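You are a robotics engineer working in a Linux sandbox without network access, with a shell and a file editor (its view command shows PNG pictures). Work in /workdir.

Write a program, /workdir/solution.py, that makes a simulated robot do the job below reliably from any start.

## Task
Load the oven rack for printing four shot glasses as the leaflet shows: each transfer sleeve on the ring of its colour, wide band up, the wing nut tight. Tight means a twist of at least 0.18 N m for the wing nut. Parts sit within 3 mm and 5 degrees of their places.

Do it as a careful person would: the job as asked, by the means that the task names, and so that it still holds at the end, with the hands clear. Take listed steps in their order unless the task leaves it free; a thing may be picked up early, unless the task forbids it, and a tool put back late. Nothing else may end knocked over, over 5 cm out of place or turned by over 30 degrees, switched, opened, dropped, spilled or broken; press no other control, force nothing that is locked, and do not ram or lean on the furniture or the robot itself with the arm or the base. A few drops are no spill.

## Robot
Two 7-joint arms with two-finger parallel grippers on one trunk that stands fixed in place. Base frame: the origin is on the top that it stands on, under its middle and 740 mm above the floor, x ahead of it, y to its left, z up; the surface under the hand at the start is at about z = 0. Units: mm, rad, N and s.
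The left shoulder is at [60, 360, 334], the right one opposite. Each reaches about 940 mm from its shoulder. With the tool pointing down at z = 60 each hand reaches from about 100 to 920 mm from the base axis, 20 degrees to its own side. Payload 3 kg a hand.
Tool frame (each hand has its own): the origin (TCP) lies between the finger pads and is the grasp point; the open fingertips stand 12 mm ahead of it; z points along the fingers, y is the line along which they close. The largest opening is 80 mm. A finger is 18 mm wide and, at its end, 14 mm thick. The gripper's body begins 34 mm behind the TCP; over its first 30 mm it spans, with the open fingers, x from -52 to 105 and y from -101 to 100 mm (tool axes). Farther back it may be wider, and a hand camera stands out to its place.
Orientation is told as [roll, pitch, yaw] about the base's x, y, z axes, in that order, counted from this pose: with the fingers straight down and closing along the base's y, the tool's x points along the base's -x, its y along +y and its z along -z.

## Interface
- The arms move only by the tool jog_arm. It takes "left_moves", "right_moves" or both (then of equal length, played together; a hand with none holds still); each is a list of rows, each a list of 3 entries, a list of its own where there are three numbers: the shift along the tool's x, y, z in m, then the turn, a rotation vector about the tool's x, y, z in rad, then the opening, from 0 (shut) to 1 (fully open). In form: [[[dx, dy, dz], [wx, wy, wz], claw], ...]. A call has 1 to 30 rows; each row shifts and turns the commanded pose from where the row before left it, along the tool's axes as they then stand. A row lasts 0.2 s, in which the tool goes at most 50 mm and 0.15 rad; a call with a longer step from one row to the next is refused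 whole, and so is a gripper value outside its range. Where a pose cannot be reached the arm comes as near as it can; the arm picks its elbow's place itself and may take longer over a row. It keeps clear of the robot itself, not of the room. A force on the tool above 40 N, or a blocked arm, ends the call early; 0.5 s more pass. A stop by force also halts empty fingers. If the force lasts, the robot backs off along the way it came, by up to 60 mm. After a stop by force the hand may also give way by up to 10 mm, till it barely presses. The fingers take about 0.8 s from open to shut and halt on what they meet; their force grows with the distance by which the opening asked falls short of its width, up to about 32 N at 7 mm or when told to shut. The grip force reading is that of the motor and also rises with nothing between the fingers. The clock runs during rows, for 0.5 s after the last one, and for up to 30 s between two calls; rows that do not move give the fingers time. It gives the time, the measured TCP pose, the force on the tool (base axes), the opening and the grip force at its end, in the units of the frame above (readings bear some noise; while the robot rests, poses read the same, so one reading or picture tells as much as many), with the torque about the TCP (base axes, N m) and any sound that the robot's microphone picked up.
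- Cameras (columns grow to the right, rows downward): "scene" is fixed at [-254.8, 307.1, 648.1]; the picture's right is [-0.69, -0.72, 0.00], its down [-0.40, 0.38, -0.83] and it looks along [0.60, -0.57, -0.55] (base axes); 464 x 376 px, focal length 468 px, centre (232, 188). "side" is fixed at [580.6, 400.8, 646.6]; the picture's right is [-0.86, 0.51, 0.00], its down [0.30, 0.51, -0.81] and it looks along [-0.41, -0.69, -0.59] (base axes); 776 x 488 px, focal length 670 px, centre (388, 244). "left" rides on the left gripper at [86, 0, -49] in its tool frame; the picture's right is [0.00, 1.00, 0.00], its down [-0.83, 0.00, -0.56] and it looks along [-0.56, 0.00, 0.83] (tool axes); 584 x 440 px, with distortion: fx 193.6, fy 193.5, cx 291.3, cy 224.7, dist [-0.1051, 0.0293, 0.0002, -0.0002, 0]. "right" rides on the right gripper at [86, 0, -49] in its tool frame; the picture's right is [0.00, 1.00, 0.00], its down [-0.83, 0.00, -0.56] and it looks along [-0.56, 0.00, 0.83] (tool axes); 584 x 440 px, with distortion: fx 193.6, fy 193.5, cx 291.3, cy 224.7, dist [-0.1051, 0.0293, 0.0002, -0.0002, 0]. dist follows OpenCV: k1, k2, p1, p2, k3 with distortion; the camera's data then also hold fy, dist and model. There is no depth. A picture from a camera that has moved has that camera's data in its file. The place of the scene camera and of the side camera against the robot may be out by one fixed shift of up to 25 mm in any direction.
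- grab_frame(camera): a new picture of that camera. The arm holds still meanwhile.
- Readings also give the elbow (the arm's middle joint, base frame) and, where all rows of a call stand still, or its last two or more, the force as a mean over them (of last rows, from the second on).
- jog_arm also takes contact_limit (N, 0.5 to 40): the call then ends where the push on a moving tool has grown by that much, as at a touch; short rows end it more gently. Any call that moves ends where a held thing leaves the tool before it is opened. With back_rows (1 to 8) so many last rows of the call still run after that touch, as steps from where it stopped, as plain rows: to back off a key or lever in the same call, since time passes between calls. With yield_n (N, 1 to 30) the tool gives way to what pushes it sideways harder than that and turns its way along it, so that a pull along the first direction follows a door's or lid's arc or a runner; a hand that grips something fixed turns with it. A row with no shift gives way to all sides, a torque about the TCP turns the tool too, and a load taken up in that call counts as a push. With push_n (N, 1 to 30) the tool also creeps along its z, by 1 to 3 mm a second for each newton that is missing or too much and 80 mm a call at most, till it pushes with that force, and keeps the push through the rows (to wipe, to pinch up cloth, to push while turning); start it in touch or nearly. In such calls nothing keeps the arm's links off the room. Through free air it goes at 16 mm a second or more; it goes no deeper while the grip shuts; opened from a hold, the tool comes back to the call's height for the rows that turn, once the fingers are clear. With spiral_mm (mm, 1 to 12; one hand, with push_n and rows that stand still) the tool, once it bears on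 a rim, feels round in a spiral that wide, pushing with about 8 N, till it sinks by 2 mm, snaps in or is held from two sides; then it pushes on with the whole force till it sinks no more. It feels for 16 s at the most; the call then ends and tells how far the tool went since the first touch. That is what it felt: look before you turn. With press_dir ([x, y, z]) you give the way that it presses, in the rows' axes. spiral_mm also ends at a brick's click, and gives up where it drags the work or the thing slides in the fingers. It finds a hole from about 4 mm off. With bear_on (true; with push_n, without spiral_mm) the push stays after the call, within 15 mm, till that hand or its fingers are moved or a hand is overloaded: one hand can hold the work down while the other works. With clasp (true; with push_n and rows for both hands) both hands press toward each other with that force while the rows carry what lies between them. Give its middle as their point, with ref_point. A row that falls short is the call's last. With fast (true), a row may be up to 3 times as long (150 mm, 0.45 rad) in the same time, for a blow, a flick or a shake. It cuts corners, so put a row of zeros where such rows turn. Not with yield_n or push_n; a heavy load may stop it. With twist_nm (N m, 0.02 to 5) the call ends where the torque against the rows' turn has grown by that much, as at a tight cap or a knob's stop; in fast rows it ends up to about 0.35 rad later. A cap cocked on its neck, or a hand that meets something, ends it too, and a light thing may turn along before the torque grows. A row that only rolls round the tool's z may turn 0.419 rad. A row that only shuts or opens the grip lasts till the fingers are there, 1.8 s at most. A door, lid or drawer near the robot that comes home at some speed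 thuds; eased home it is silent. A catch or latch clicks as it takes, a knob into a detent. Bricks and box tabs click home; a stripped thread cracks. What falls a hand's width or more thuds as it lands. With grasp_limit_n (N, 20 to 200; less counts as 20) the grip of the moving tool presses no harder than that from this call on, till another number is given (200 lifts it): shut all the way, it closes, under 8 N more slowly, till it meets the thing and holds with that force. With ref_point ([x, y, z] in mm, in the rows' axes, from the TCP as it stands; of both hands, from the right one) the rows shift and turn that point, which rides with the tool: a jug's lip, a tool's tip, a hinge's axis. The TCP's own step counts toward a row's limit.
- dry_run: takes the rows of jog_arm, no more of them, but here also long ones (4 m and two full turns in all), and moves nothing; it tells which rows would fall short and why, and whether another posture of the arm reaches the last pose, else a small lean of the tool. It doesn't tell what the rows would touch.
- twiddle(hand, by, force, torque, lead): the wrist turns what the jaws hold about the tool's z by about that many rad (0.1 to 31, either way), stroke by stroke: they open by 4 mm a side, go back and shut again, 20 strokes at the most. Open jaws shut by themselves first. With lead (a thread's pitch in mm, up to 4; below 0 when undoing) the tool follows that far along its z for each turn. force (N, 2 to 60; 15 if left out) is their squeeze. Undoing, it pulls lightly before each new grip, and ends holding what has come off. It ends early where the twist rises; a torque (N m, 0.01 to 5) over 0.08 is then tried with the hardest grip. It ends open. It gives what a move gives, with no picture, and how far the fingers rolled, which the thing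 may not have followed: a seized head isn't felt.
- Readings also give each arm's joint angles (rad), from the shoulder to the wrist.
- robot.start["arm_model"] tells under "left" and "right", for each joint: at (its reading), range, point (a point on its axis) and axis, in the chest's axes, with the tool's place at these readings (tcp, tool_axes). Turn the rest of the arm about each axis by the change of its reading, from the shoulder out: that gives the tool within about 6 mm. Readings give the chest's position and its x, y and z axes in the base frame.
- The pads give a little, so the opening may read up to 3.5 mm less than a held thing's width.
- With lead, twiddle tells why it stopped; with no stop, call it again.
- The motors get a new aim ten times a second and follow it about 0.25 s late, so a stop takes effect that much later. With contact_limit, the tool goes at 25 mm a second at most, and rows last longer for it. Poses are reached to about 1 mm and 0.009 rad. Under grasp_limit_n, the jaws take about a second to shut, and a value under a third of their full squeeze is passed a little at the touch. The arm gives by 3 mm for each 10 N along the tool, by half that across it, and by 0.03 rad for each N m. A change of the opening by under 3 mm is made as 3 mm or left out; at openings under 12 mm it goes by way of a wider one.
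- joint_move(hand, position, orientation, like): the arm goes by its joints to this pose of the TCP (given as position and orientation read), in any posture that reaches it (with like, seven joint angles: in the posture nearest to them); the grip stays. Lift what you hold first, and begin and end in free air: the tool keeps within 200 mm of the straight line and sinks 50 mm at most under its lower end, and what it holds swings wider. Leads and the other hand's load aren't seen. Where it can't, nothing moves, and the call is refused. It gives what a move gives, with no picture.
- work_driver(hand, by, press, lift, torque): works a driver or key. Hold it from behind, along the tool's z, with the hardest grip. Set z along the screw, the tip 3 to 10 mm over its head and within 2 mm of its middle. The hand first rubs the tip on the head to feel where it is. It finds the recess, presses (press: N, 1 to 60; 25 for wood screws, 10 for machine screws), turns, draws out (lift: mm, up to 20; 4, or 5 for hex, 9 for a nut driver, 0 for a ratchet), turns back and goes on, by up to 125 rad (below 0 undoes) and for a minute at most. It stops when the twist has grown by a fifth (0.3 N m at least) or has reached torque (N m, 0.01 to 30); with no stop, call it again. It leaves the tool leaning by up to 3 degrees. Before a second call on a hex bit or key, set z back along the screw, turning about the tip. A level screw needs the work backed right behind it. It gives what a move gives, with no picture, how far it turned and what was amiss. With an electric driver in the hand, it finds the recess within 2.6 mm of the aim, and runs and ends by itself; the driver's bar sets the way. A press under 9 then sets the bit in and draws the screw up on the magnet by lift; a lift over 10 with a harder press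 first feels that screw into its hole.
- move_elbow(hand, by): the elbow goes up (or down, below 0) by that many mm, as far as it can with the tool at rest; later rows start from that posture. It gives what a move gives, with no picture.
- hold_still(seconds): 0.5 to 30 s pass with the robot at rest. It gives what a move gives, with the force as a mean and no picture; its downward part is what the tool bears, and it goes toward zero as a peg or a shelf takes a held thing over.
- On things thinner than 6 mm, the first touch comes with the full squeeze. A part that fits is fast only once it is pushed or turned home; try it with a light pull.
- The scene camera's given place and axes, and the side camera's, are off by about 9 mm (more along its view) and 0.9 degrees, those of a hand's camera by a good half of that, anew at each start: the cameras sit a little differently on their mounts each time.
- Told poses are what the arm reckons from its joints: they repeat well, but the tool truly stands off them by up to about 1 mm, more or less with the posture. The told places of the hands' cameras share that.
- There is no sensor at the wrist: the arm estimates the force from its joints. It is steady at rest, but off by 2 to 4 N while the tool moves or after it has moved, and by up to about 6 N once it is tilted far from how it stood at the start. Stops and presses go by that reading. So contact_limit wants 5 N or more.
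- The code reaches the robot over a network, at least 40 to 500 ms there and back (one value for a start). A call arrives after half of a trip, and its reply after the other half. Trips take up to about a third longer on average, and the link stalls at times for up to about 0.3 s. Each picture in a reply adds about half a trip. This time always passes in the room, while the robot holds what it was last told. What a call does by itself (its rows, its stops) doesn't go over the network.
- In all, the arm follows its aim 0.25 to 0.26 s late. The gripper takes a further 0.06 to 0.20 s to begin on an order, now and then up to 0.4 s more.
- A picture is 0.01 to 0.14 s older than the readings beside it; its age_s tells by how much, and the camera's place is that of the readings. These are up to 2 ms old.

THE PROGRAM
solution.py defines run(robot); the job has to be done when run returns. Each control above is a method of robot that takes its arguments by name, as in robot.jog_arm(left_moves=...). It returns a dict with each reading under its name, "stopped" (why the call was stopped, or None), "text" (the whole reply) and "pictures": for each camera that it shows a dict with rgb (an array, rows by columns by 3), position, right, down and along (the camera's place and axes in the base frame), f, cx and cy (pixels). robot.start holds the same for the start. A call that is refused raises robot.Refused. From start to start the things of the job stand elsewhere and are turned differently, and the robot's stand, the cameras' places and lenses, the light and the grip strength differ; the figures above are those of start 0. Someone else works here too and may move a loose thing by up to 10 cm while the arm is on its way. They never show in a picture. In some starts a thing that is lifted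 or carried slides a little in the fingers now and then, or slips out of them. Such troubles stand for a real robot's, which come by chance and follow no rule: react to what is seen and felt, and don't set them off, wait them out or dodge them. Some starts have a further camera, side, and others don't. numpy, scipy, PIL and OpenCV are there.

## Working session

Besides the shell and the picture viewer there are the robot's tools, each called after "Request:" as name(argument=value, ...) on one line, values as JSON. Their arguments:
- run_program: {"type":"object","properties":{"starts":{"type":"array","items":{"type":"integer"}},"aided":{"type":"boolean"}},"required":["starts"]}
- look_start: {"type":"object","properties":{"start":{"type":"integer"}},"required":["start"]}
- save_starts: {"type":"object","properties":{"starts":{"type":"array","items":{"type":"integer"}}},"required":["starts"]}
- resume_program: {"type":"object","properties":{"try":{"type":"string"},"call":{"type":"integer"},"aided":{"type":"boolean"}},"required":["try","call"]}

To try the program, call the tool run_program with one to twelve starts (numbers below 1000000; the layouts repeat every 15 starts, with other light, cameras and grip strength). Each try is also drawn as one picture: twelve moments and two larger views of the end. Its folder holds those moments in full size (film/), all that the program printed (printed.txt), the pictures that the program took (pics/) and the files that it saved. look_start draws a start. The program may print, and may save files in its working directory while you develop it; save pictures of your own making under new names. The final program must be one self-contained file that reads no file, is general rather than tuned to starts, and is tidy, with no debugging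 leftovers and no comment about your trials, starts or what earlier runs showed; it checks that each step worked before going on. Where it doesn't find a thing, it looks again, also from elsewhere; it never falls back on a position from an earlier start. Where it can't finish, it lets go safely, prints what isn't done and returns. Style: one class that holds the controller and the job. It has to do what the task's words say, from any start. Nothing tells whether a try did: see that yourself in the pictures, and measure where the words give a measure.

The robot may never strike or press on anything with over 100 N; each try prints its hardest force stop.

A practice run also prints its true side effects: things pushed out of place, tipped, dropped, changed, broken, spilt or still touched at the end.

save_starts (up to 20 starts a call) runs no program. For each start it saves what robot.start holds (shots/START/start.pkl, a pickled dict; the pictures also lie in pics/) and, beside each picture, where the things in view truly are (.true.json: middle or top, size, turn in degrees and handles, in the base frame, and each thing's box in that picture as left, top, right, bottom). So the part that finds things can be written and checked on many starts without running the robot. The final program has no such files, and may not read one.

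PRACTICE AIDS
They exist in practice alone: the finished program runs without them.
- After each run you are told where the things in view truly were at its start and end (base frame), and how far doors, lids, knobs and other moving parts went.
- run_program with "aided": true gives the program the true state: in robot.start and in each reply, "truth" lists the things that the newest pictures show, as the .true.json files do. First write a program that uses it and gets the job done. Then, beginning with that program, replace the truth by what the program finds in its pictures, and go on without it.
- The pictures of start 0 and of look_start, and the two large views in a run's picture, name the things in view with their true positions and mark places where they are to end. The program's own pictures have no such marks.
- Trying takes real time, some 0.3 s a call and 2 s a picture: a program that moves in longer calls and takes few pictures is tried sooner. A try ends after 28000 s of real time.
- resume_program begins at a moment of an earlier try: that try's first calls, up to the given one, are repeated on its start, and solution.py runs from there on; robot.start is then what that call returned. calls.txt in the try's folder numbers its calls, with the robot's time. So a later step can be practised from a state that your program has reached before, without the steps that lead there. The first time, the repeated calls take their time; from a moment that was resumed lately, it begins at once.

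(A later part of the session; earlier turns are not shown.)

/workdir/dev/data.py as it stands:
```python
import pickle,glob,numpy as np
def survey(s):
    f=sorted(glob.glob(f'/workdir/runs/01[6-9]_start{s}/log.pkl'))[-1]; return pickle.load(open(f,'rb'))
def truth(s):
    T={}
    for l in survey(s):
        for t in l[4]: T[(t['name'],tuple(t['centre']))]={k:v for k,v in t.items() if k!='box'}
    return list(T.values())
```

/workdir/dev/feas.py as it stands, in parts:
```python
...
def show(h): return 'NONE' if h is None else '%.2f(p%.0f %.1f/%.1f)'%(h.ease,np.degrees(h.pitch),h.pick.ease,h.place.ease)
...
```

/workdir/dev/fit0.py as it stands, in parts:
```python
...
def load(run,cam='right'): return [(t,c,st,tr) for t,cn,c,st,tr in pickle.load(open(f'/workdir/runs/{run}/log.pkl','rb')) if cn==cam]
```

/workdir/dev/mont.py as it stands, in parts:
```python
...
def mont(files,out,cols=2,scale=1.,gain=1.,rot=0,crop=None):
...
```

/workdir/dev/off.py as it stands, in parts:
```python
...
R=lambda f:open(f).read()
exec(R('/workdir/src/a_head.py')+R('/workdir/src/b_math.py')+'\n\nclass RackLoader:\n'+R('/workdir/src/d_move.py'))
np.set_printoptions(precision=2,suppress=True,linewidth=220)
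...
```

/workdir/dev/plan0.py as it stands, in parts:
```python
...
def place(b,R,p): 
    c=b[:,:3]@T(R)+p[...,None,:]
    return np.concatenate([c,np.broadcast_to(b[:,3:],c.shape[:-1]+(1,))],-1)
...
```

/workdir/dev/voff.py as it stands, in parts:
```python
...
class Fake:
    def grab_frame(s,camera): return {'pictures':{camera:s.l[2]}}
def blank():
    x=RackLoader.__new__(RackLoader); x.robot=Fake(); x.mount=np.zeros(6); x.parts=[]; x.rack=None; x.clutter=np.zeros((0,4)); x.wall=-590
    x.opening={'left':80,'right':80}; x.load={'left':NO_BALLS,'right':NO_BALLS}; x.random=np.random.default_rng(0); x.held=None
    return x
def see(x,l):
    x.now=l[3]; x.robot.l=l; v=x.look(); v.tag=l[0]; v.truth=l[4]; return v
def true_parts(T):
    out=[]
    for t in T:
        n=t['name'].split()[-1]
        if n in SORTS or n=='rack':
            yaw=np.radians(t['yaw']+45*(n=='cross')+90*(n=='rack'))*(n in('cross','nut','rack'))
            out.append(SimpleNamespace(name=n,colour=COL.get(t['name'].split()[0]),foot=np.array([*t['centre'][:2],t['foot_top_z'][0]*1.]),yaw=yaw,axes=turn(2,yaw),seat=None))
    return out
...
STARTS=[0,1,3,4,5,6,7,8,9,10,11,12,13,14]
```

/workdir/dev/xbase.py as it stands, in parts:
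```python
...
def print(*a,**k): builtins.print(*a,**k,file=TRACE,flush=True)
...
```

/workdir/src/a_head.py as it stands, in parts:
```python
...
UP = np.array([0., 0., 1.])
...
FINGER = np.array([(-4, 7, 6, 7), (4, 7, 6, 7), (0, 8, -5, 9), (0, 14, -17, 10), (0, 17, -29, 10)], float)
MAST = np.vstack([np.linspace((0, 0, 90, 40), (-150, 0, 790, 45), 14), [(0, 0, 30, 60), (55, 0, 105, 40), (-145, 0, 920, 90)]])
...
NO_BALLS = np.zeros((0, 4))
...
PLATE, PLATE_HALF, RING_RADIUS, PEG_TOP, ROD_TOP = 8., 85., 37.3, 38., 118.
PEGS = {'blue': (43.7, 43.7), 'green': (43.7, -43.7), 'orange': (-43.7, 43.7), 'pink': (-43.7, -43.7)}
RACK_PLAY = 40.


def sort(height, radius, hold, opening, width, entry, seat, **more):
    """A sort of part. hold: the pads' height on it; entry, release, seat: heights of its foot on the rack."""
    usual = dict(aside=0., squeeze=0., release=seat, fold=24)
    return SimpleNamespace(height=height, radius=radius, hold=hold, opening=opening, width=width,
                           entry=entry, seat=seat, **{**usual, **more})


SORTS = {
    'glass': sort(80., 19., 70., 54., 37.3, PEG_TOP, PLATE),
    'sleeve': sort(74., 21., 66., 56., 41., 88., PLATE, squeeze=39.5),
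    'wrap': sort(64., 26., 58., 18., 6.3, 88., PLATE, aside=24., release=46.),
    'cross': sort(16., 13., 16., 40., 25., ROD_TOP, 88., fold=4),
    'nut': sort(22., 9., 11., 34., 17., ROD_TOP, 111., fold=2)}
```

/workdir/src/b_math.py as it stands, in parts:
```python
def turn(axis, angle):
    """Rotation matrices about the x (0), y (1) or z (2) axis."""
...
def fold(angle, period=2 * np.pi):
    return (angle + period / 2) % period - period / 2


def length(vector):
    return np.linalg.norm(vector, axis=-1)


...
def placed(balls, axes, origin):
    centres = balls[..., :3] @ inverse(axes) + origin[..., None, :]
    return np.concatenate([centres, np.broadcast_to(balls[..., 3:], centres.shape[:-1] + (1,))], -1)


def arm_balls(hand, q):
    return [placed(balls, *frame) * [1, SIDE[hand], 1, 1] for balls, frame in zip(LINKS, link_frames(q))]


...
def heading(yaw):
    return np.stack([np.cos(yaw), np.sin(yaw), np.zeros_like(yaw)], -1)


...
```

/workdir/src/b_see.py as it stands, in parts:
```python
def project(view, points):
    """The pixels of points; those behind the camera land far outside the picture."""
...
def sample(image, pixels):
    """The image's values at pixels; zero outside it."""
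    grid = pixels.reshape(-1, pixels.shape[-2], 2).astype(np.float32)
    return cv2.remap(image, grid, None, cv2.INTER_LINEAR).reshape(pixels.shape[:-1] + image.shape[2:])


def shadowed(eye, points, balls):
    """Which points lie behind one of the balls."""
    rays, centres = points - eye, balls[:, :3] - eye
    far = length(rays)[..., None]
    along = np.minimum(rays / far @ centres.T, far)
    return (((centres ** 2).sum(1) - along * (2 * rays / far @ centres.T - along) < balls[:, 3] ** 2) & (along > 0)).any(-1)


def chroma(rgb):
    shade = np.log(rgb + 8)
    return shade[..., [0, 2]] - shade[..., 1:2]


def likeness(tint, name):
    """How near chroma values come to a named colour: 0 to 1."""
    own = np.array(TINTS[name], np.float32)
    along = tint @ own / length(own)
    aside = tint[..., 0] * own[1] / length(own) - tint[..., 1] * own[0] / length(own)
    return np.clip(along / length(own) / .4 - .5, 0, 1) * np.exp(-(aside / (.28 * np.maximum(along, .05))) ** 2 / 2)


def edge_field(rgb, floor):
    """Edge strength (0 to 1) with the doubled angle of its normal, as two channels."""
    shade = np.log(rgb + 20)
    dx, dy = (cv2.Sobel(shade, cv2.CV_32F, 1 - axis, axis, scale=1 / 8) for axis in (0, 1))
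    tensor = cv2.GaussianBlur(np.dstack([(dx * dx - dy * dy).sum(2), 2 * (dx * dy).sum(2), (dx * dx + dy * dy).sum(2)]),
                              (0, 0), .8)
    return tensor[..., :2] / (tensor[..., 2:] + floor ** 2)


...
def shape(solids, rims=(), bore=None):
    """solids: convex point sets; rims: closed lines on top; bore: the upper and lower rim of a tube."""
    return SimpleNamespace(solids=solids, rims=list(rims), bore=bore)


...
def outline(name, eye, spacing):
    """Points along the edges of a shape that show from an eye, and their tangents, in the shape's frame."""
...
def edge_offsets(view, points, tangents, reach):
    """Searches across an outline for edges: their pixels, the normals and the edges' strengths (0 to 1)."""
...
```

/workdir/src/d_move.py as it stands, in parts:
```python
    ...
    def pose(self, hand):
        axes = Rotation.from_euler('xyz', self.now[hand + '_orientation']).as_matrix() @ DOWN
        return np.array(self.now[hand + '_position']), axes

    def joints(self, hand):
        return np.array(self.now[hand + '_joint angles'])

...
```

```bash
cd /workdir; cat >> src/b_see.py <<'E'


def in_sight(view, points, blockers=NO_BALLS):
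    inside = (abs(project(view, points) - FRAME / 2) < FRAME / 2 - 4).all(-1)
    return inside & ~shadowed(view.eye, points, np.vstack([view.robot, blockers]))


def remount(view, mount):
    """The view from where the camera truly sits: shifted (mm) and turned (0.01 rad) off its told place."""
    eye, axes = view.told
    return SimpleNamespace(**{**vars(view), 'eye': eye + axes @ mount[:3],
                              'axes': axes @ Rotation.from_rotvec(mount[3:] / 100).as_matrix()})


def match(sights, spread, reaches):
    """Fits outlines to the edges in pictures; gives the parameters and the share of the outlines that is borne out.

    sights: (shape, blockers, stage), where stage(parameters) gives a view and the shape's foot and axes.
    spread: how far from zero each parameter is expected. reaches: the search width of each round, in pixels.
    """
    params, steps = np.zeros(len(spread)), np.eye(len(spread)) * .01

    def misses(at, stage, points, pixels, normals):
        view, foot, axes = stage(at)
        return ((project(view, foot + points @ axes.T) - pixels) * normals).sum(1)

    for reach in reaches:
        miss, slope, strength = [np.zeros(0)], [np.zeros((0, len(spread)))], [np.zeros(0)]
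        for name, blockers, stage in sights:
            view, foot, axes = stage(params)
            points, tangents = outline(name, (view.eye - foot) @ axes, .01)
            seen = in_sight(view, foot + points @ axes.T, blockers)
            if seen.sum() > 5:
                *edges, weight = edge_offsets(view, foot + points[seen] @ axes.T, tangents[seen] @ axes.T, reach)
                miss.append(misses(params, stage, points[seen], *edges))
                slope.append(np.stack([misses(params + step, stage, points[seen], *edges) - miss[-1]
                                       for step in steps], 1) / .01)
                strength.append(weight)
        miss, slope, strength = map(np.concatenate, (miss, slope, strength))
        prior, change = 4 / np.square(spread), np.zeros(len(spread))
        for scale in np.geomspace(reach, reach / 4, 6):
            weighted = slope.T * strength / (1 + ((miss + slope @ change) / scale) ** 2) ** 2
            change = -np.linalg.solve(weighted @ slope + np.diag(prior), weighted @ miss + prior * params)
        params = params + change
    return params, (strength * np.exp(-(miss + slope @ change) ** 2 / .8)).sum() / (len(miss) + 15)


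def table_points(z, step=1):
    grid = np.mgrid[AREA[0]:AREA[1]:CELL * step, AREA[2]:AREA[3]:CELL * step]
    return np.stack([*grid, np.full(grid.shape[1:], z)], -1)


def from_above(view, z):
    """The picture laid on the level plane at a height, and how much it counts at each cell."""
    rgb = sample(view.rgb, project(view, table_points(z)))
    coarse = table_points(z, 4) + (1.5 * CELL, 1.5 * CELL, 0)
    weight = in_sight(view, coarse) * (300 / length(coarse - view.eye)).clip(0, 1.4) ** 2
    return rgb, cv2.resize(cv2.erode(weight.astype(np.float32), None), rgb.shape[1::-1])


def blend(layers):
    """The weighted mean of (layer, weight) pairs."""
    return sum(layer * weight[..., None] for layer, weight in layers) / (sum(weight for _, weight in layers) + .05)[..., None]


def disc(inner, outer):
    reach = int(outer / CELL) + 1
    away = np.hypot(*np.mgrid[-reach:reach + 1, -reach:reach + 1]) * CELL
    kernel = ((away >= inner) & (away < outer)).astype(np.float32)
    return kernel / kernel.sum()


def peaks(score, count, apart):
    """The places (x, y, 0) and cells of the highest scores that lie apart."""
    score, places = score.copy(), table_points(0)
    for _ in range(count):
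        cell = np.unravel_index(score.argmax(), score.shape)
        yield places[cell], cell
        score[length(places - places[cell]) < apart] = -9
E
cat >> src/a_head.py <<'E'
E
python - <<'E'
s=open('/workdir/src/a_head.py').read()
s=s.replace("RACK_PLAY = 40.\n","""RACK_PLAY = 40.

# Seeing: the part of the picture above the gripper's body, the searched area, and chroma by colour.
FRAME = np.array([584., 408.])
AREA, CELL = (-20., 700., -760., 80.), 1.5
TINTS = {'blue': (-.48, .48), 'green': (-.67, -.25), 'orange': (.58, -.42), 'pink': (.72, .38), 'brass': (.2, -.75)}
""")
open('/workdir/src/a_head.py','w').write(s)
E
cat > src/c_see.py <<'E'

    # ---- seeing ----

    def look(self):
        """A picture from the right hand's camera, with all that is needed to measure in it."""
        picture = self.robot.grab_frame(camera='right')['pictures']['right']
        rgb = cv2.GaussianBlur(picture['rgb'].astype(np.float32), (0, 0), .6)
        shade = np.log(rgb + 20)
        tcp, axes = self.pose('right')
        finger = FINGER + [0, self.now['right_width'] / 2, 0, 2]
        robot = [placed(np.vstack([finger, finger * [1, -1, 1, 1]]), axes, tcp), MAST]
        robot += arm_balls('right', self.joints('right'))[:3] + arm_balls('left', self.joints('left'))
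        told = Rotation.from_matrix(np.stack([picture[key] for key in ('right', 'down', 'along')], 1)).as_matrix()
        view = SimpleNamespace(
            rgb=rgb, told=(picture['position'], told), focal=(picture['f'], picture['fy']), dist=picture['dist'],
            centre=(picture['cx'], picture['cy']), robot=np.vstack(robot), tcp=tcp, tool=axes,
            floor=np.percentile(length(shade[2:] - shade[:-2]), 50), white=np.median(chroma(rgb[::4, ::4]), (0, 1)))
        return remount(view, self.mount)

    def spot_rack(self, views):
        """Where the four coloured rings lie, roughly; None if they do not show."""
        layers = [from_above(view, PLATE) for view in views]
        tint = blend([(chroma(rgb) - view.white, weight) for view, (rgb, weight) in zip(views, layers)])
        rings = {}
        for colour in PEGS:
            like = likeness(tint, colour).astype(np.float32)
            rings[colour] = cv2.filter2D(like, -1, disc(20, 36)) - cv2.filter2D(like, -1, disc(39, 47))
        best = (.12, None)
        for yaw in np.radians(np.arange(0, 360, 2)):
            score = np.sort([np.roll(rings[colour], -np.rint(turn(2, yaw)[:2, :2] @ peg / CELL).astype(int), (0, 1))
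                             for colour, peg in PEGS.items()], 0)
            score = score.mean(0) / 2 + score[1] / 2
            if score.max() > best[0]:
                best = score.max(), thing('rack', next(peaks(score, 1, 0))[0], fold(yaw))
        return best[1]

    def calibrate(self, views):
        """Finds how the camera sits on the hand, and the rack with it; False if the rings are not borne out."""
        rack, mount = self.rack, self.mount

        def stage(view):
            return lambda p: (remount(view, mount + p[3:]), rack.foot + (*p[:2], 0), turn(2, rack.yaw + p[2] / 100))

        fitted, quality = match([('rack', NO_BALLS, stage(view)) for view in views],
                                [30] * 3 + [10] * 3 + [2] * 3, (8, 6, 4, 3, 2, 1.5, 1.5))
        self.mount = mount + fitted[3:]
        put(rack, *stage(views[0])(fitted)[1:])
        return quality
E
cat >> src/b_math.py <<'E'


def thing(name, foot, yaw=0., colour=None, seat=None):
    """A part or the rack. seat: the ring or rod that it sits on."""
    return SimpleNamespace(name=name, foot=np.array(foot, float), yaw=yaw, axes=turn(2, yaw), colour=colour, seat=seat)


def put(item, foot, axes):
    item.foot, item.axes, item.yaw = foot, axes, np.arctan2(axes[1, 0] - axes[0, 1], axes[0, 0] + axes[1, 1])
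E
cat > dev/v1.py <<'E'
from voff import *
out={}
for s in STARTS:
    x=blank(); L=data.survey(s); V=[see(x,l) for l in L]; T=true_parts(data.truth(s)); tr=[t for t in T if t.name=='rack'][0]
    t0=time.time(); x.rack=x.spot_rack(V[:5]); a=(x.rack.foot-tr.foot)[:2].copy(); ay=np.degrees(x.rack.yaw-tr.yaw); t1=time.time()
    q=x.calibrate([v for v,l in zip(V,L) if abs(l[3]['right_orientation'][2])<1.3])
    print(s,a,'%.1f'%ay,'->',(x.rack.foot-tr.foot)[:2],'%.2f'%np.degrees(x.rack.yaw-tr.yaw),x.mount,'q %.2f'%q,'floor %.3f'%V[2].floor,'t %.1f %.1f'%(t1-t0,time.time()-t1)); out[s]=(x.mount,x.rack)
pickle.dump(out,open('/workdir/tmp/cal.pkl','wb'))
E
cd dev; python v1.py
```

```text
0 [7.  4.5] 0.0 -> [ 0.34 -0.07] -0.18 [-3.26 -9.15 -2.96 -0.71 -0.43  0.59] q 0.81 floor 0.027 t 2.5 0.2
1 [-6.5 -3.5] 0.0 -> [-0.    0.28] 0.46 [-0.38  3.69  3.16 -0.6   0.8   0.03] q 0.78 floor 0.021 t 2.4 0.2
3 [-6.5  1.5] 0.0 -> [-0.19 -0.37] -0.17 [-6.07  1.71  3.76 -0.6   1.12 -1.09] q 0.76 floor 0.031 t 2.4 0.2
4 [-4.  -4.5] 0.0 -> [0.12 1.19] -0.21 [ 3.32  1.65 -3.68 -0.53  1.01 -0.57] q 0.73 floor 0.022 t 2.3 0.2
5 [ -1.  -11.5] -1.0 -> [ 0.22 -1.11] -0.37 [ 1.4   0.5  -1.41 -0.27  1.79  0.35] q 0.79 floor 0.020 t 2.3 0.2
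6 [ -3.5 -10.5] 1.0 -> [ 0.76 -0.24] 0.11 [ 4.68 -2.25  4.9  -0.99  0.94  0.  ] q 0.75 floor 0.027 t 2.4 0.2
7 [-2.  -2.5] -1.0 -> [ 0.73 -1.63] -0.40 [ 3.93 -0.91 -0.47 -0.76 -0.43 -0.42] q 0.76 floor 0.020 t 2.4 0.2
8 [ 0.  -6.5] -1.0 -> [ 0.55 -0.17] 0.05 [ 3.48 -1.44 -8.77 -0.93  1.41 -1.09] q 0.78 floor 0.020 t 2.4 0.2
9 [-9. -7.] 0.0 -> [-0.25  0.5 ] 0.26 [ 3.26  4.06  1.15 -1.    0.91  0.11] q 0.74 floor 0.027 t 2.4 0.2
10 [-8.5  0. ] 0.0 -> [-0.09 -0.32] -0.14 [-4.75  3.4   1.28 -1.18  0.8   0.22] q 0.74 floor 0.024 t 2.4 0.2
11 [-8.5  0.5] -1.0 -> [ 0.49 -0.22] -0.13 [-2.08  6.81 -7.7  -0.85  0.8  -0.21] q 0.78 floor 0.020 t 2.4 0.2
12 [6. 3.] 1.0 -> [-0.04  0.55] 0.17 [-4.38 -3.96 -6.83 -0.1   0.52  0.58] q 0.80 floor 0.022 t 2.4 0.2
13 [-2.5  4.5] 1.0 -> [0.64 0.55] 0.27 [-5.16  1.92  1.46 -0.07  0.21  0.01] q 0.73 floor 0.027 t 2.4 0.2
14 [-9.5 -2. ] 1.0 -> [0.3  0.72] -0.30 [-2.02  4.66  3.57 -0.95  0.74  0.58] q 0.74 floor 0.030 t 2.5 0.2
```

```bash
cd /workdir/dev; cat > v2.py <<'E'
from voff import *
cal=pickle.load(open('/workdir/tmp/cal.pkl','rb'))
allp=[]
for s in STARTS:
    x=blank(); L=data.survey(s); V=[see(x,l) for l in L if abs(l[3]['right_orientation'][2])<1.3]; T=true_parts(data.truth(s)); tr=[t for t in T if t.name=='rack'][0]
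    mount,rack=cal[s]
    def stage(view):
        def f(p):
            v=remount(view,mount+p[3:9]); v.centre=np.add(v.centre,p[9:11]); v.focal=np.add(v.focal,p[11]+np.array([p[12],-p[12]])); v.dist=v.dist+np.r_[p[13:15]/100,0,0,0]
            return v,rack.foot+(*p[:2],p[16]),turn(2,rack.yaw+p[2]/100)*[1+p[15]/100,1+p[15]/100,1]
        return f
    p,q=match([('rack',NO_BALLS,stage(v)) for v in V],[30]*3+[10]*3+[2]*3+[3,3,3,1,2,1,1e-3,1e-3],(2,2,1.5,1.5))
    print(s,(rack.foot+(*p[:2],0)-tr.foot)[:2],mount+p[3:9],p[9:],'q %.2f'%q); allp.append(np.r_[mount+p[3:9],p[9:]])
print(np.mean(allp,0),np.std(allp,0),sep='\n')
E
python v2.py
```

```text
0 [ 0.27 -0.08] [-3.68 -9.07 -3.27 -0.84 -0.74  0.57] [-0.93  0.37 -0.17  0.18  0.94 -0.86 -0.   -0.  ] q 0.82
1 [-0.02  0.27] [ 0.18  4.03  1.79 -0.22  0.42 -0.01] [-0.32 -0.48  0.46  0.22  1.37 -0.68 -0.    0.  ] q 0.80
3 [-0.21 -0.36] [-5.53  2.32  2.9  -0.21  0.72 -1.15] [-0.37 -0.29  0.03  0.21  1.72 -0.89 -0.    0.  ] q 0.78
4 [0.11 1.21] [ 4.01  2.19 -4.89 -0.24  0.57 -0.65] [-0.35 -0.16  0.23  0.25  1.7  -0.87 -0.   -0.  ] q 0.75
5 [ 0.21 -1.12] [ 1.59  0.88 -2.04  0.16  1.52  0.3 ] [-0.38 -0.56 -0.04  0.24  1.45 -0.81 -0.   -0.  ] q 0.81
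6 [ 0.72 -0.23] [ 4.85 -2.14  3.96 -0.39  0.74 -0.04] [-0.28 -1.07  0.24  0.22  1.47 -0.84 -0.   -0.  ] q 0.78
7 [ 0.7  -1.65] [ 4.31 -0.15 -2.8  -0.79 -0.17 -0.36] [ 0.79  0.67  1.16  0.26  0.81 -0.38 -0.    0.  ] q 0.77
8 [ 0.52 -0.15] [ 3.64 -0.86 -9.27 -0.61  1.13 -1.17] [-0.47 -0.21 -0.22  0.17  1.58 -0.87 -0.    0.  ] q 0.80
9 [-0.23  0.5 ] [ 3.76  5.03  0.12 -0.54  0.55  0.06] [-0.35 -0.18  0.18  0.16  1.91 -0.95 -0.    0.  ] q 0.77
10 [-0.09 -0.34] [-4.04  3.98 -0.23 -0.78  0.58  0.17] [ 0.09 -0.35  0.43  0.28  1.64 -0.79 -0.    0.  ] q 0.77
11 [ 0.49 -0.23] [-1.49  7.46 -9.2  -0.46  0.38 -0.29] [-0.41 -0.29  0.48  0.29  1.6  -0.85 -0.    0.  ] q 0.80
12 [-0.05  0.53] [-3.93 -3.5  -6.89  0.13  0.33  0.53] [-0.05 -0.11 -0.52  0.27  1.66 -0.99 -0.    0.  ] q 0.83
13 [0.61 0.54] [-4.69  2.62  0.    0.38 -0.22 -0.05] [-0.48 -0.35  0.52  0.23  1.69 -0.86 -0.   -0.  ] q 0.75
14 [0.31 0.74] [-1.58  5.63  2.23 -0.46  0.3   0.49] [-0.55 -0.24  0.46  0.32  2.02 -1.   -0.    0.  ] q 0.78
[-0.19  1.32 -1.97 -0.35  0.44 -0.12 -0.29 -0.23  0.23  0.24  1.54 -0.83 -0.    0.  ]
[3.69 4.12 4.16 0.36 0.54 0.54 0.37 0.39 0.4  0.05 0.32 0.15 0.   0.  ]
```

```bash
cd /workdir; python - <<'E'
s=open('src/b_see.py').read()
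a=s.index('def remount'); b=s.index('def match')
s=s[:a]+'''def remount(view, mount):
    """The view with the told camera put right: shift (mm), turn (0.01 rad), centre, focal lengths, k1 and k2 (0.01)."""
    told = view.told
    return SimpleNamespace(**{
        **vars(view), 'eye': told.eye + told.axes @ mount[:3],
        'axes': told.axes @ Rotation.from_rotvec(mount[3:6] / 100).as_matrix(), 'centre': told.centre + mount[6:8],
        'focal': told.focal + mount[8:10], 'dist': told.dist + np.r_[mount[10:] / 100, 0, 0, 0]})


'''+s[b:]
open('src/b_see.py','w').write(s)
s=open('src/c_see.py').read()
a=s.index("        told = Rotation"); b=s.index("        return remount(view, self.mount)")
s=s[:a]+'''        told = SimpleNamespace(
            axes=Rotation.from_matrix(np.stack([picture[key] for key in ('right', 'down', 'along')], 1)).as_matrix(),
            eye=picture['position'], centre=(picture['cx'], picture['cy']), focal=(picture['f'], picture['fy']),
            dist=picture['dist'])
        view = SimpleNamespace(
            rgb=rgb, told=told, robot=np.vstack(robot), tcp=tcp, tool=axes,
            floor=np.median(length(shade[2:] - shade[:-2])), white=np.median(chroma(rgb[::4, ::4]), (0, 1)))
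'''+s[b:]
s=s.replace("[30] * 3 + [10] * 3 + [2] * 3, (8, 6, 4, 3, 2, 1.5, 1.5))","[30] * 3 + [10] * 3 + [2] * 3 + [.5] * 6, (8, 6, 4, 3, 2, 1.5, 1.5))")
s+='''
    def scan(self, views, name):
        """How well each cell suits a standing part of a sort, with its turn or colour there."""
        z = {'cross': 2., 'nut': 12.}.get(name, SORTS[name].height)
        layers = [from_above(view, z) for view in views]
        tint = blend([(chroma(rgb) - view.white, weight) for view, (rgb, weight) in zip(views, layers)])
        field = blend([(edge_field(rgb, .45 * view.floor), weight) for view, (rgb, weight) in zip(views, layers)])
        scores = []
        for yaw in np.arange(0, 2 * np.pi / SORTS[name].fold, .08) if name in ('cross', 'nut') else [0]:
            points, tangents = (at @ turn(2, yaw).T for at in outline(name, UP * 1e3 + 1e-3, 5e-4))
            kernel, angle = np.zeros((101, 101, 2), np.float32), 2 * np.arctan2(tangents[:, 1], tangents[:, 0])
            np.add.at(kernel, tuple(np.rint(points[:, :2] / CELL + 50).astype(int).T), -heading(angle)[:, :2] / len(angle))
            scores.append(sum(cv2.filter2D(field[..., k], -1, kernel[..., k]) for k in (0, 1)))
        return np.max(scores, 0), np.argmax(scores, 0) * .08, tint
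'''
open('src/c_see.py','w').write(s)
E
sed -i 's/x.mount=np.zeros(6)/x.mount=np.zeros(12)/' dev/voff.py; cd dev; python v1.py; cat > v3.py <<'E'
from voff import *
cal=pickle.load(open('/workdir/tmp/cal.pkl','rb'))
for s in map(int,sys.argv[1:]) if sys.argv[1:] else STARTS:
    x=blank(); x.mount,x.rack=cal[s]; L=data.survey(s); V=[see(x,l) for l in L if abs(l[3]['right_orientation'][2])<1.3]; T=true_parts(data.truth(s))
    ims=[]; t0=time.time()
    for name in SORTS:
        sc,yaw,tint=x.scan(V,name); tr=[t for t in T if t.name==name]; o=[]
        for foot,cell in peaks(sc,len(tr)+3,25):
            d=min(length(t.foot[:2]-foot[:2]) for t in tr); o.append('%.2f%s'%(sc[cell],'' if d<3 else '(x%.0f)'%d))
        print(s,name,*o); ims.append(np.dstack([np.clip(sc*300,0,255).astype('uint8')]*3)[::-1,::-1].copy())
    print(time.time()-t0)
ims.append(np.clip(blend([from_above(v,0) for v in V]),0,255).astype('uint8')[::-1,::-1].copy())
mont(ims,'/workdir/tmp/m.png',3)
E
python v3.py 0 3 10 14
```

```text
0 [7.  4.5] 0.0 -> [ 0.31 -0.09] -0.19 [-3.31 -9.14 -3.17 -0.72 -0.46  0.6  -0.08  0.04  0.17 -0.12  0.22 -0.14] q 0.81 floor 0.027 t 2.8 0.3
1 [-6.5 -3.5] 0.0 -> [-0.01  0.26] 0.47 [-0.01  3.93  2.77 -0.5   0.63 -0.   -0.05 -0.01  0.26 -0.08  0.44 -0.12] q 0.79 floor 0.021 t 2.7 0.3
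3 [-6.5  1.5] 0.0 -> [-0.2  -0.36] -0.14 [-5.65  2.08  3.36 -0.47  0.93 -1.14 -0.05  0.04  0.26 -0.09  0.49 -0.11] q 0.77 floor 0.031 t 2.6 0.3
4 [-4.  -4.5] 0.0 -> [0.12 1.21] -0.19 [ 3.83  1.89 -4.03 -0.47  0.79 -0.61 -0.05  0.07  0.26 -0.1   0.48 -0.13] q 0.74 floor 0.022 t 2.6 0.2
5 [ -1.  -11.5] -1.0 -> [ 0.25 -1.12] -0.34 [ 1.62  0.73 -1.67 -0.2   1.64  0.31 -0.11  0.    0.28 -0.15  0.45 -0.25] q 0.81 floor 0.020 t 2.5 0.3
6 [ -3.5 -10.5] 1.0 -> [ 0.76 -0.23] 0.14 [ 4.72 -2.2   4.75 -0.96  0.89 -0.06 -0.07 -0.02  0.26 -0.11  0.36 -0.3 ] q 0.77 floor 0.027 t 2.4 0.3
7 [-2.  -2.5] -1.0 -> [ 0.71 -1.65] -0.40 [ 3.83 -0.52 -1.08 -0.66 -0.34 -0.39  0.1   0.11  0.32 -0.12  0.39  0.09] q 0.77 floor 0.020 t 2.4 0.3
8 [ 0.  -6.5] -1.0 -> [ 0.54 -0.17] 0.08 [ 3.72 -1.16 -9.06 -0.84  1.26 -1.13 -0.11  0.04  0.21 -0.1   0.44 -0.17] q 0.79 floor 0.020 t 2.4 0.2
9 [-9. -7.] 0.0 -> [-0.23  0.48] 0.28 [ 3.62  4.49  0.84 -0.88  0.73  0.07 -0.08  0.07  0.21 -0.02  0.53 -0.19] q 0.75 floor 0.027 t 2.4 0.3
10 [-8.5  0. ] 0.0 -> [-0.1  -0.32] -0.11 [-4.32  3.69  0.8  -1.08  0.62  0.18 -0.03  0.02  0.32 -0.11  0.46 -0.09] q 0.75 floor 0.024 t 2.5 0.3
11 [-8.5  0.5] -1.0 -> [ 0.49 -0.23] -0.12 [-1.61  7.16 -8.09 -0.73  0.6  -0.26 -0.05  0.03  0.28 -0.14  0.45  0.  ] q 0.79 floor 0.020 t 2.4 0.2
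12 [6. 3.] 1.0 -> [-0.02  0.54] 0.20 [-4.01 -3.66 -7.08 -0.03  0.35  0.54 -0.06  0.06  0.27 -0.18  0.45 -0.18] q 0.82 floor 0.022 t 2.5 0.3
13 [-2.5  4.5] 1.0 -> [0.63 0.54] 0.29 [-4.7   2.27  1.18  0.05 -0.   -0.03 -0.07  0.04  0.26 -0.11  0.41 -0.02] q 0.74 floor 0.027 t 2.4 0.2
14 [-9.5 -2. ] 1.0 -> [0.31 0.74] -0.26 [-1.5   5.14  3.27 -0.81  0.5   0.52 -0.09  0.07  0.34 -0.14  0.53 -0.06] q 0.76 floor 0.030 t 2.6 0.3
0 glass 0.54(x447) 0.52(x188) 0.46(x446) 0.44(x407) 0.42(x179) 0.39(x132) 0.38(x416)
0 sleeve 0.54(x194) 0.42(x532) 0.42(x221) 0.39(x495) 0.39(x190) 0.33(x38) 0.33(x534)
0 wrap 0.44(x437) 0.40(x359) 0.35(x149) 0.34(x403) 0.33(x31) 0.33(x140) 0.31(x140)
0 cross 0.43 0.35(x291) 0.33(x229) 0.32(x300)
0 nut 0.32(x330) 0.32(x136) 0.31(x184) 0.31(x146)
5.182783126831055
3 glass 0.42(x138) 0.35(x217) 0.35(x388) 0.34(x227) 0.33(x419) 0.33(x356) 0.33(x283)
3 sleeve 0.36(x536) 0.35(x280) 0.33(x97) 0.31(x563) 0.31(x149) 0.31(x510) 0.30(x271)
3 wrap 0.33(x206) 0.31(x371) 0.30(x413) 0.29(x42) 0.28(x297) 0.28(x390) 0.28(x392)
3 cross 0.57 0.31(x258) 0.30(x185) 0.29(x252)
3 nut 0.32(x200) 0.31(x120) 0.30(x415) 0.29(x86)
5.034008502960205
10 glass 0.39(x259) 0.37(x233) 0.36(x434) 0.36(x23) 0.35(x356) 0.35(x390) 0.35(x145)
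10 sleeve 0.37(x127) 0.36(x48) 0.36(x290) 0.35(x522) 0.34(x228) 0.33(x570) 0.33(x618)
10 wrap 0.38(x425) 0.34(x301) 0.32(x203) 0.32(x370) 0.32(x46) 0.31(x41) 0.30(x353)
10 cross 0.63 0.35(x255) 0.32(x307) 0.32(x179)
10 nut 0.33(x443) 0.32(x196) 0.31(x168) 0.31(x169)
5.12278151512146
14 glass 0.44(x172) 0.38(x119) 0.35(x481) 0.34(x441) 0.33(x80) 0.33(x399) 0.32(x190)
14 sleeve 0.37(x199) 0.35(x602) 0.33(x26) 0.32(x186) 0.31(x517) 0.31(x649) 0.31(x543)
14 wrap 0.33(x203) 0.31(x390) 0.29(x41) 0.29(x374) 0.28(x447) 0.28(x303) 0.28(x375)
14 cross 0.62 0.34(x223) 0.31(x273) 0.31(x159)
14 nut 0.34(x157) 0.31(x199) 0.30(x139) 0.30(x267)
5.20421576499939
```

View /workdir/tmp/m.png

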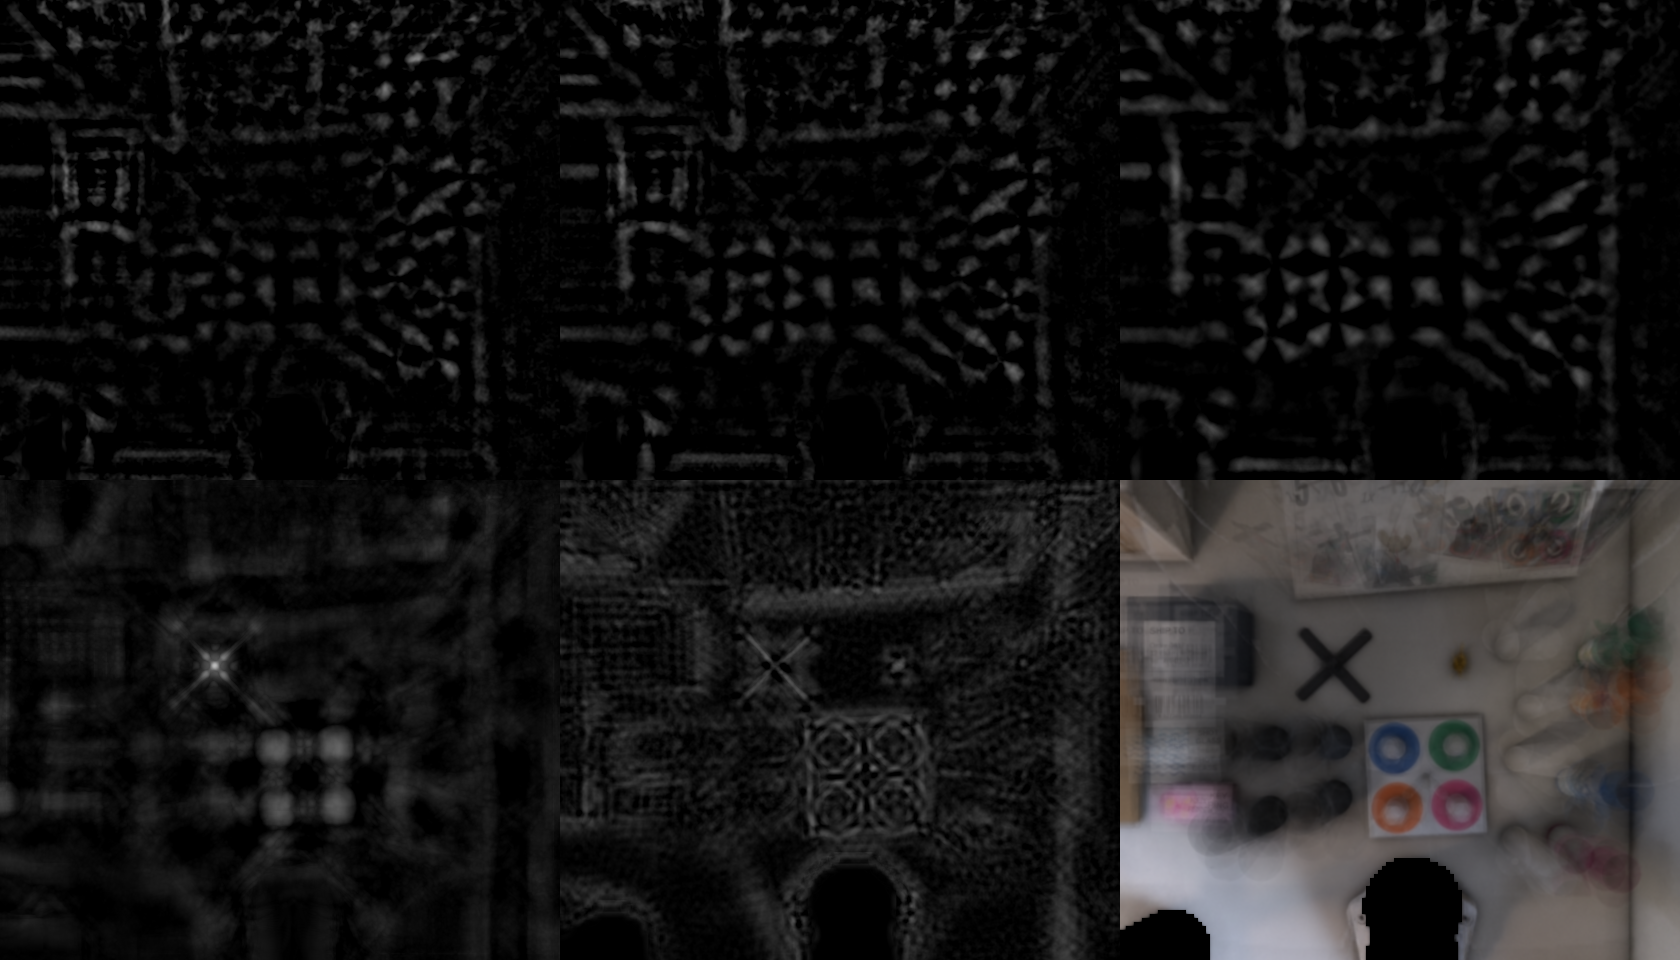

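```bash
cd /workdir; sed -i 's/cv2.CV_32F, 1 - axis, axis, scale/cv2.CV_32F, axis, 1 - axis, scale/; s#prior, change = 4 / np.square#prior, change = .5 / np.square#' src/b_see.py; cd dev; python v1.py | cut -c1-170; python v3.py
```

```text
0 [7.  4.5] 0.0 -> [ 0.26 -0.09] -0.18 [-3.5  -9.09 -3.46 -0.78 -0.65  0.58 -0.6   0.24  0.12 -0.23  1.   -0.91] q 0.82 floor 0.027 t 2.7 0.3
1 [-6.5 -3.5] 0.0 -> [-0.02  0.26] 0.47 [ 0.18  4.07  2.12 -0.31  0.46 -0.02 -0.23 -0.28  0.46 -0.01  1.37 -0.71] q 0.80 floor 0.021 t 2.6 0.3
3 [-6.5  1.5] 0.0 -> [-0.2  -0.36] -0.14 [-5.47  2.34  2.83 -0.28  0.77 -1.15 -0.24 -0.15  0.33 -0.1   1.65 -0.9 ] q 0.78 floor 0.031 t 2.6 0.3
4 [-4.  -4.5] 0.0 -> [0.12 1.21] -0.17 [ 4.05  2.17 -4.72 -0.31  0.63 -0.65 -0.21 -0.03  0.42 -0.12  1.65 -0.88] q 0.75 floor 0.022 t 2.6 0.3
5 [ -1.  -11.5] -1.0 -> [ 0.21 -1.12] -0.34 [ 1.65  0.93 -2.1   0.06  1.56  0.3  -0.26 -0.34  0.29 -0.22  1.38 -0.81] q 0.81 floor 0.020 t 2.6 0.3
6 [ -3.5 -10.5] 1.0 -> [ 0.73 -0.22] 0.14 [ 4.9  -2.05  4.14 -0.6   0.79 -0.05 -0.15 -0.59  0.37 -0.08  1.35 -0.85] q 0.78 floor 0.027 t 2.7 0.3
7 [-2.  -2.5] -1.0 -> [ 0.69 -1.65] -0.40 [ 4.15 -0.34 -1.8  -0.74 -0.26 -0.37  0.5   0.42  0.65  0.11  1.08 -0.6 ] q 0.78 floor 0.020 t 2.7 0.3
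8 [ 0.  -6.5] -1.0 -> [ 0.52 -0.15] 0.10 [ 3.74 -0.83 -9.55 -0.65  1.17 -1.16 -0.3  -0.09  0.2  -0.15  1.46 -0.84] q 0.80 floor 0.020 t 2.8 0.3
9 [-9. -7.] 0.0 -> [-0.23  0.5 ] 0.29 [ 3.81  5.03  0.2  -0.6   0.59  0.06 -0.22 -0.05  0.32 -0.01  1.82 -0.94] q 0.77 floor 0.027 t 2.8 0.3
10 [-8.5  0. ] 0.0 -> [-0.09 -0.33] -0.10 [-4.09  3.96  0.09 -0.87  0.58  0.16  0.05 -0.18  0.53 -0.07  1.58 -0.79] q 0.77 floor 0.024 t 2.6 0.3
11 [-8.5  0.5] -1.0 -> [ 0.49 -0.23] -0.10 [-1.47  7.45 -8.8  -0.54  0.44 -0.29 -0.27 -0.15  0.52 -0.08  1.62 -0.93] q 0.80 floor 0.020 t 2.7 0.3
12 [6. 3.] 1.0 -> [-0.05  0.53] 0.21 [-3.92 -3.42 -7.44  0.12  0.33  0.53 -0.04 -0.04  0.2  -0.35  1.55 -0.94] q 0.83 floor 0.022 t 2.6 0.3
13 [-2.5  4.5] 1.0 -> [0.61 0.55] 0.30 [-4.63  2.6   0.37  0.29 -0.15 -0.06 -0.3  -0.18  0.52  0.03  1.68 -0.9 ] q 0.76 floor 0.027 t 2.6 0.3
14 [-9.5 -2. ] 1.0 -> [0.31 0.74] -0.25 [-1.51  5.6   2.53 -0.54  0.35  0.49 -0.4  -0.11  0.6  -0.08  1.99 -1.03] q 0.78 floor 0.030 t 2.6 0.3
0 glass 0.90(x62) 0.84(x68) 0.84(x108) 0.83 0.82(x157) 0.78 0.77
0 sleeve 0.86 0.85(x335) 0.83(x405) 0.83(x5) 0.83(x311) 0.79(x396) 0.78(x4)
0 wrap 0.91 0.90 0.83 0.79 0.68(x317) 0.63(x417) 0.61(x355)
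0 cross 0.71 0.44(x285) 0.32(x209) 0.31(x266)
0 nut 0.49 0.38(x164) 0.38(x367) 0.38(x191)
5.276918888092041
1 glass 0.92(x85) 0.91(x67) 0.90(x146) 0.88(x92) 0.84 0.84 0.78
1 sleeve 0.94 0.88 0.86(x3) 0.85(x4) 0.76(x397) 0.73(x313) 0.70(x276)
1 wrap 0.92 0.92 0.89 0.88 0.76(x281) 0.69(x368) 0.68(x354)
1 cross 0.78 0.42(x224) 0.34(x136) 0.32(x227)
1 nut 0.45 0.44(x129) 0.35(x397) 0.35(x402)
4.818339109420776
3 glass 0.90(x72) 0.87(x145) 0.86(x178) 0.85(x118) 0.77 0.76 0.76
3 sleeve 0.91 0.88 0.83(x3) 0.83 0.78(x359) 0.76(x433) 0.73(x313)
3 wrap 0.91 0.90 0.86 0.80(x4) 0.75(x322) 0.66(x333) 0.55(x357)
3 cross 0.76 0.40(x242) 0.31(x189) 0.27(x196)
3 nut 0.46 0.39(x103) 0.38(x404) 0.33(x150)
4.917193651199341
4 glass 0.88(x60) 0.87(x138) 0.87 0.85(x104) 0.83(x3) 0.81 0.76(x114)
4 sleeve 0.90 0.87 0.85 0.81(x426) 0.76(x313) 0.73(x297) 0.71(x383)
4 wrap 0.93 0.93 0.89(x5) 0.87 0.71(x299) 0.62(x378) 0.60(x365)
4 cross 0.77 0.40(x248) 0.31(x209) 0.31(x329)
4 nut 0.44(x3) 0.42(x122) 0.38(x400) 0.32(x162)
4.8686604499816895
5 glass 0.90(x80) 0.90(x66) 0.87(x111) 0.85(x109) 0.84 0.83 0.83
5 sleeve 0.90(x4) 0.90(x4) 0.84(x4) 0.80(x457) 0.78(x5) 0.76(x356) 0.75(x339)
5 wrap 0.93 0.93 0.90 0.90 0.73(x348) 0.66(x350) 0.61(x392)
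5 cross 0.80 0.43(x256) 0.32(x199) 0.32(x26)
5 nut 0.45 0.40(x141) 0.38(x409) 0.32(x182)
4.993685483932495
6 glass 0.93(x70) 0.90(x82) 0.86(x117) 0.86(x130) 0.76 0.74 0.72
6 sleeve 0.93(x3) 0.86(x4) 0.82 0.79(x306) 0.74(x4) 0.73(x405) 0.72(x336)
6 wrap 0.93 0.90 0.88 0.86 0.71(x311) 0.63(x425) 0.63(x369)
6 cross 0.76 0.41(x248) 0.37(x62) 0.35(x27)
6 nut 0.46(x3) 0.39(x125) 0.38(x394) 0.35(x224)
4.855243444442749
7 glass 0.93(x65) 0.93(x106) 0.90(x110) 0.89(x83) 0.80 0.77 0.76
7 sleeve 0.90(x4) 0.88(x4) 0.86(x4) 0.84(x301) 0.83(x275) 0.83(x5) 0.81(x356)
7 wrap 0.93 0.93(x3) 0.90 0.87 0.79(x286) 0.68(x361) 0.64(x309)
7 cross 0.76 0.44(x262) 0.33(x152) 0.32(x27)
7 nut 0.45 0.45(x139) 0.36(x416) 0.36(x374)
4.9859459400177
8 glass 0.94(x64) 0.90(x97) 0.89(x109) 0.88(x152) 0.77 0.74(x108) 0.74
8 sleeve 0.94 0.91 0.88(x4) 0.82(x5) 0.82(x277) 0.80(x284) 0.79(x329)
8 wrap 0.94 0.93 0.93 0.89 0.77(x283) 0.76(x287) 0.76(x391)
8 cross 0.76 0.43(x262) 0.32(x555) 0.31(x204)
8 nut 0.45 0.41(x124) 0.36(x365) 0.33(x175)
5.081303596496582
9 glass 0.90(x90) 0.89(x94) 0.85(x71) 0.83 0.83 0.77 0.77
9 sleeve 0.89 0.88 0.87 0.79(x333) 0.78(x400) 0.77(x319) 0.76(x411)
9 wrap 0.93 0.92 0.91 0.90 0.66(x351) 0.63(x324) 0.62(x363)
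9 cross 0.75 0.42(x249) 0.31(x200) 0.31(x323)
9 nut 0.48 0.37(x136) 0.34(x347) 0.31(x188)
5.277107000350952
10 glass 0.92(x109) 0.91(x54) 0.87(x127) 0.87(x69) 0.82 0.79 0.79
10 sleeve 0.94 0.90 0.88 0.86(x3) 0.78(x432) 0.74(x336) 0.72(x323)
10 wrap 0.93 0.93 0.91 0.91 0.74(x329) 0.68(x377) 0.66(x392)
10 cross 0.78 0.41(x241) 0.31(x189) 0.29(x25)
10 nut 0.46 0.40(x160) 0.37(x409) 0.30(x232)
5.047536134719849
11 glass 0.87(x95) 0.86(x89) 0.82(x76) 0.81 0.80(x111) 0.78 0.78
11 sleeve 0.88 0.86 0.84(x4) 0.80(x410) 0.78(x422) 0.77(x318) 0.74(x352)
11 wrap 0.92 0.91 0.91 0.88 0.71(x324) 0.63(x358) 0.62(x360)
11 cross 0.75 0.43(x206) 0.31(x279) 0.31(x165)
11 nut 0.48 0.42(x227) 0.38(x379) 0.33(x429)
4.9594128131866455
12 glass 0.93(x114) 0.92(x89) 0.90(x57) 0.89 0.88(x78) 0.87 0.86
12 sleeve 0.93(x4) 0.91 0.91 0.90 0.79(x337) 0.77(x412) 0.76(x310)
12 wrap 0.94 0.93 0.87 0.85(x4) 0.78(x317) 0.70(x341) 0.69(x342)
12 cross 0.78 0.41(x255) 0.33(x334) 0.31(x200)
12 nut 0.45 0.42(x101) 0.40(x390) 0.34(x383)
5.1531877517700195
13 glass 0.92(x143) 0.91(x76) 0.86(x90) 0.83 0.82 0.82(x102) 0.81
13 sleeve 0.93 0.90 0.89 0.83(x323) 0.79(x256) 0.79(x387) 0.75(x307)
13 wrap 0.92 0.90 0.88(x4) 0.87 0.73(x257) 0.67(x350) 0.66(x354)
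13 cross 0.78 0.40(x231) 0.30(x180) 0.29(x23)
13 nut 0.42 0.39(x182) 0.33(x223) 0.32(x176)
4.739522695541382
14 glass 0.87(x64) 0.84(x81) 0.84(x76) 0.79(x117) 0.76 0.75 0.73
14 sleeve 0.89 0.85 0.82 0.78(x429) 0.77(x339) 0.75(x351) 0.75
14 wrap 0.91 0.90 0.89 0.88 0.65(x351) 0.63(x342) 0.59(x376)
14 cross 0.76 0.41(x214) 0.31(x177) 0.30(x154)
14 nut 0.46 0.39(x188) 0.36(x371) 0.32(x230)
4.790298938751221
```

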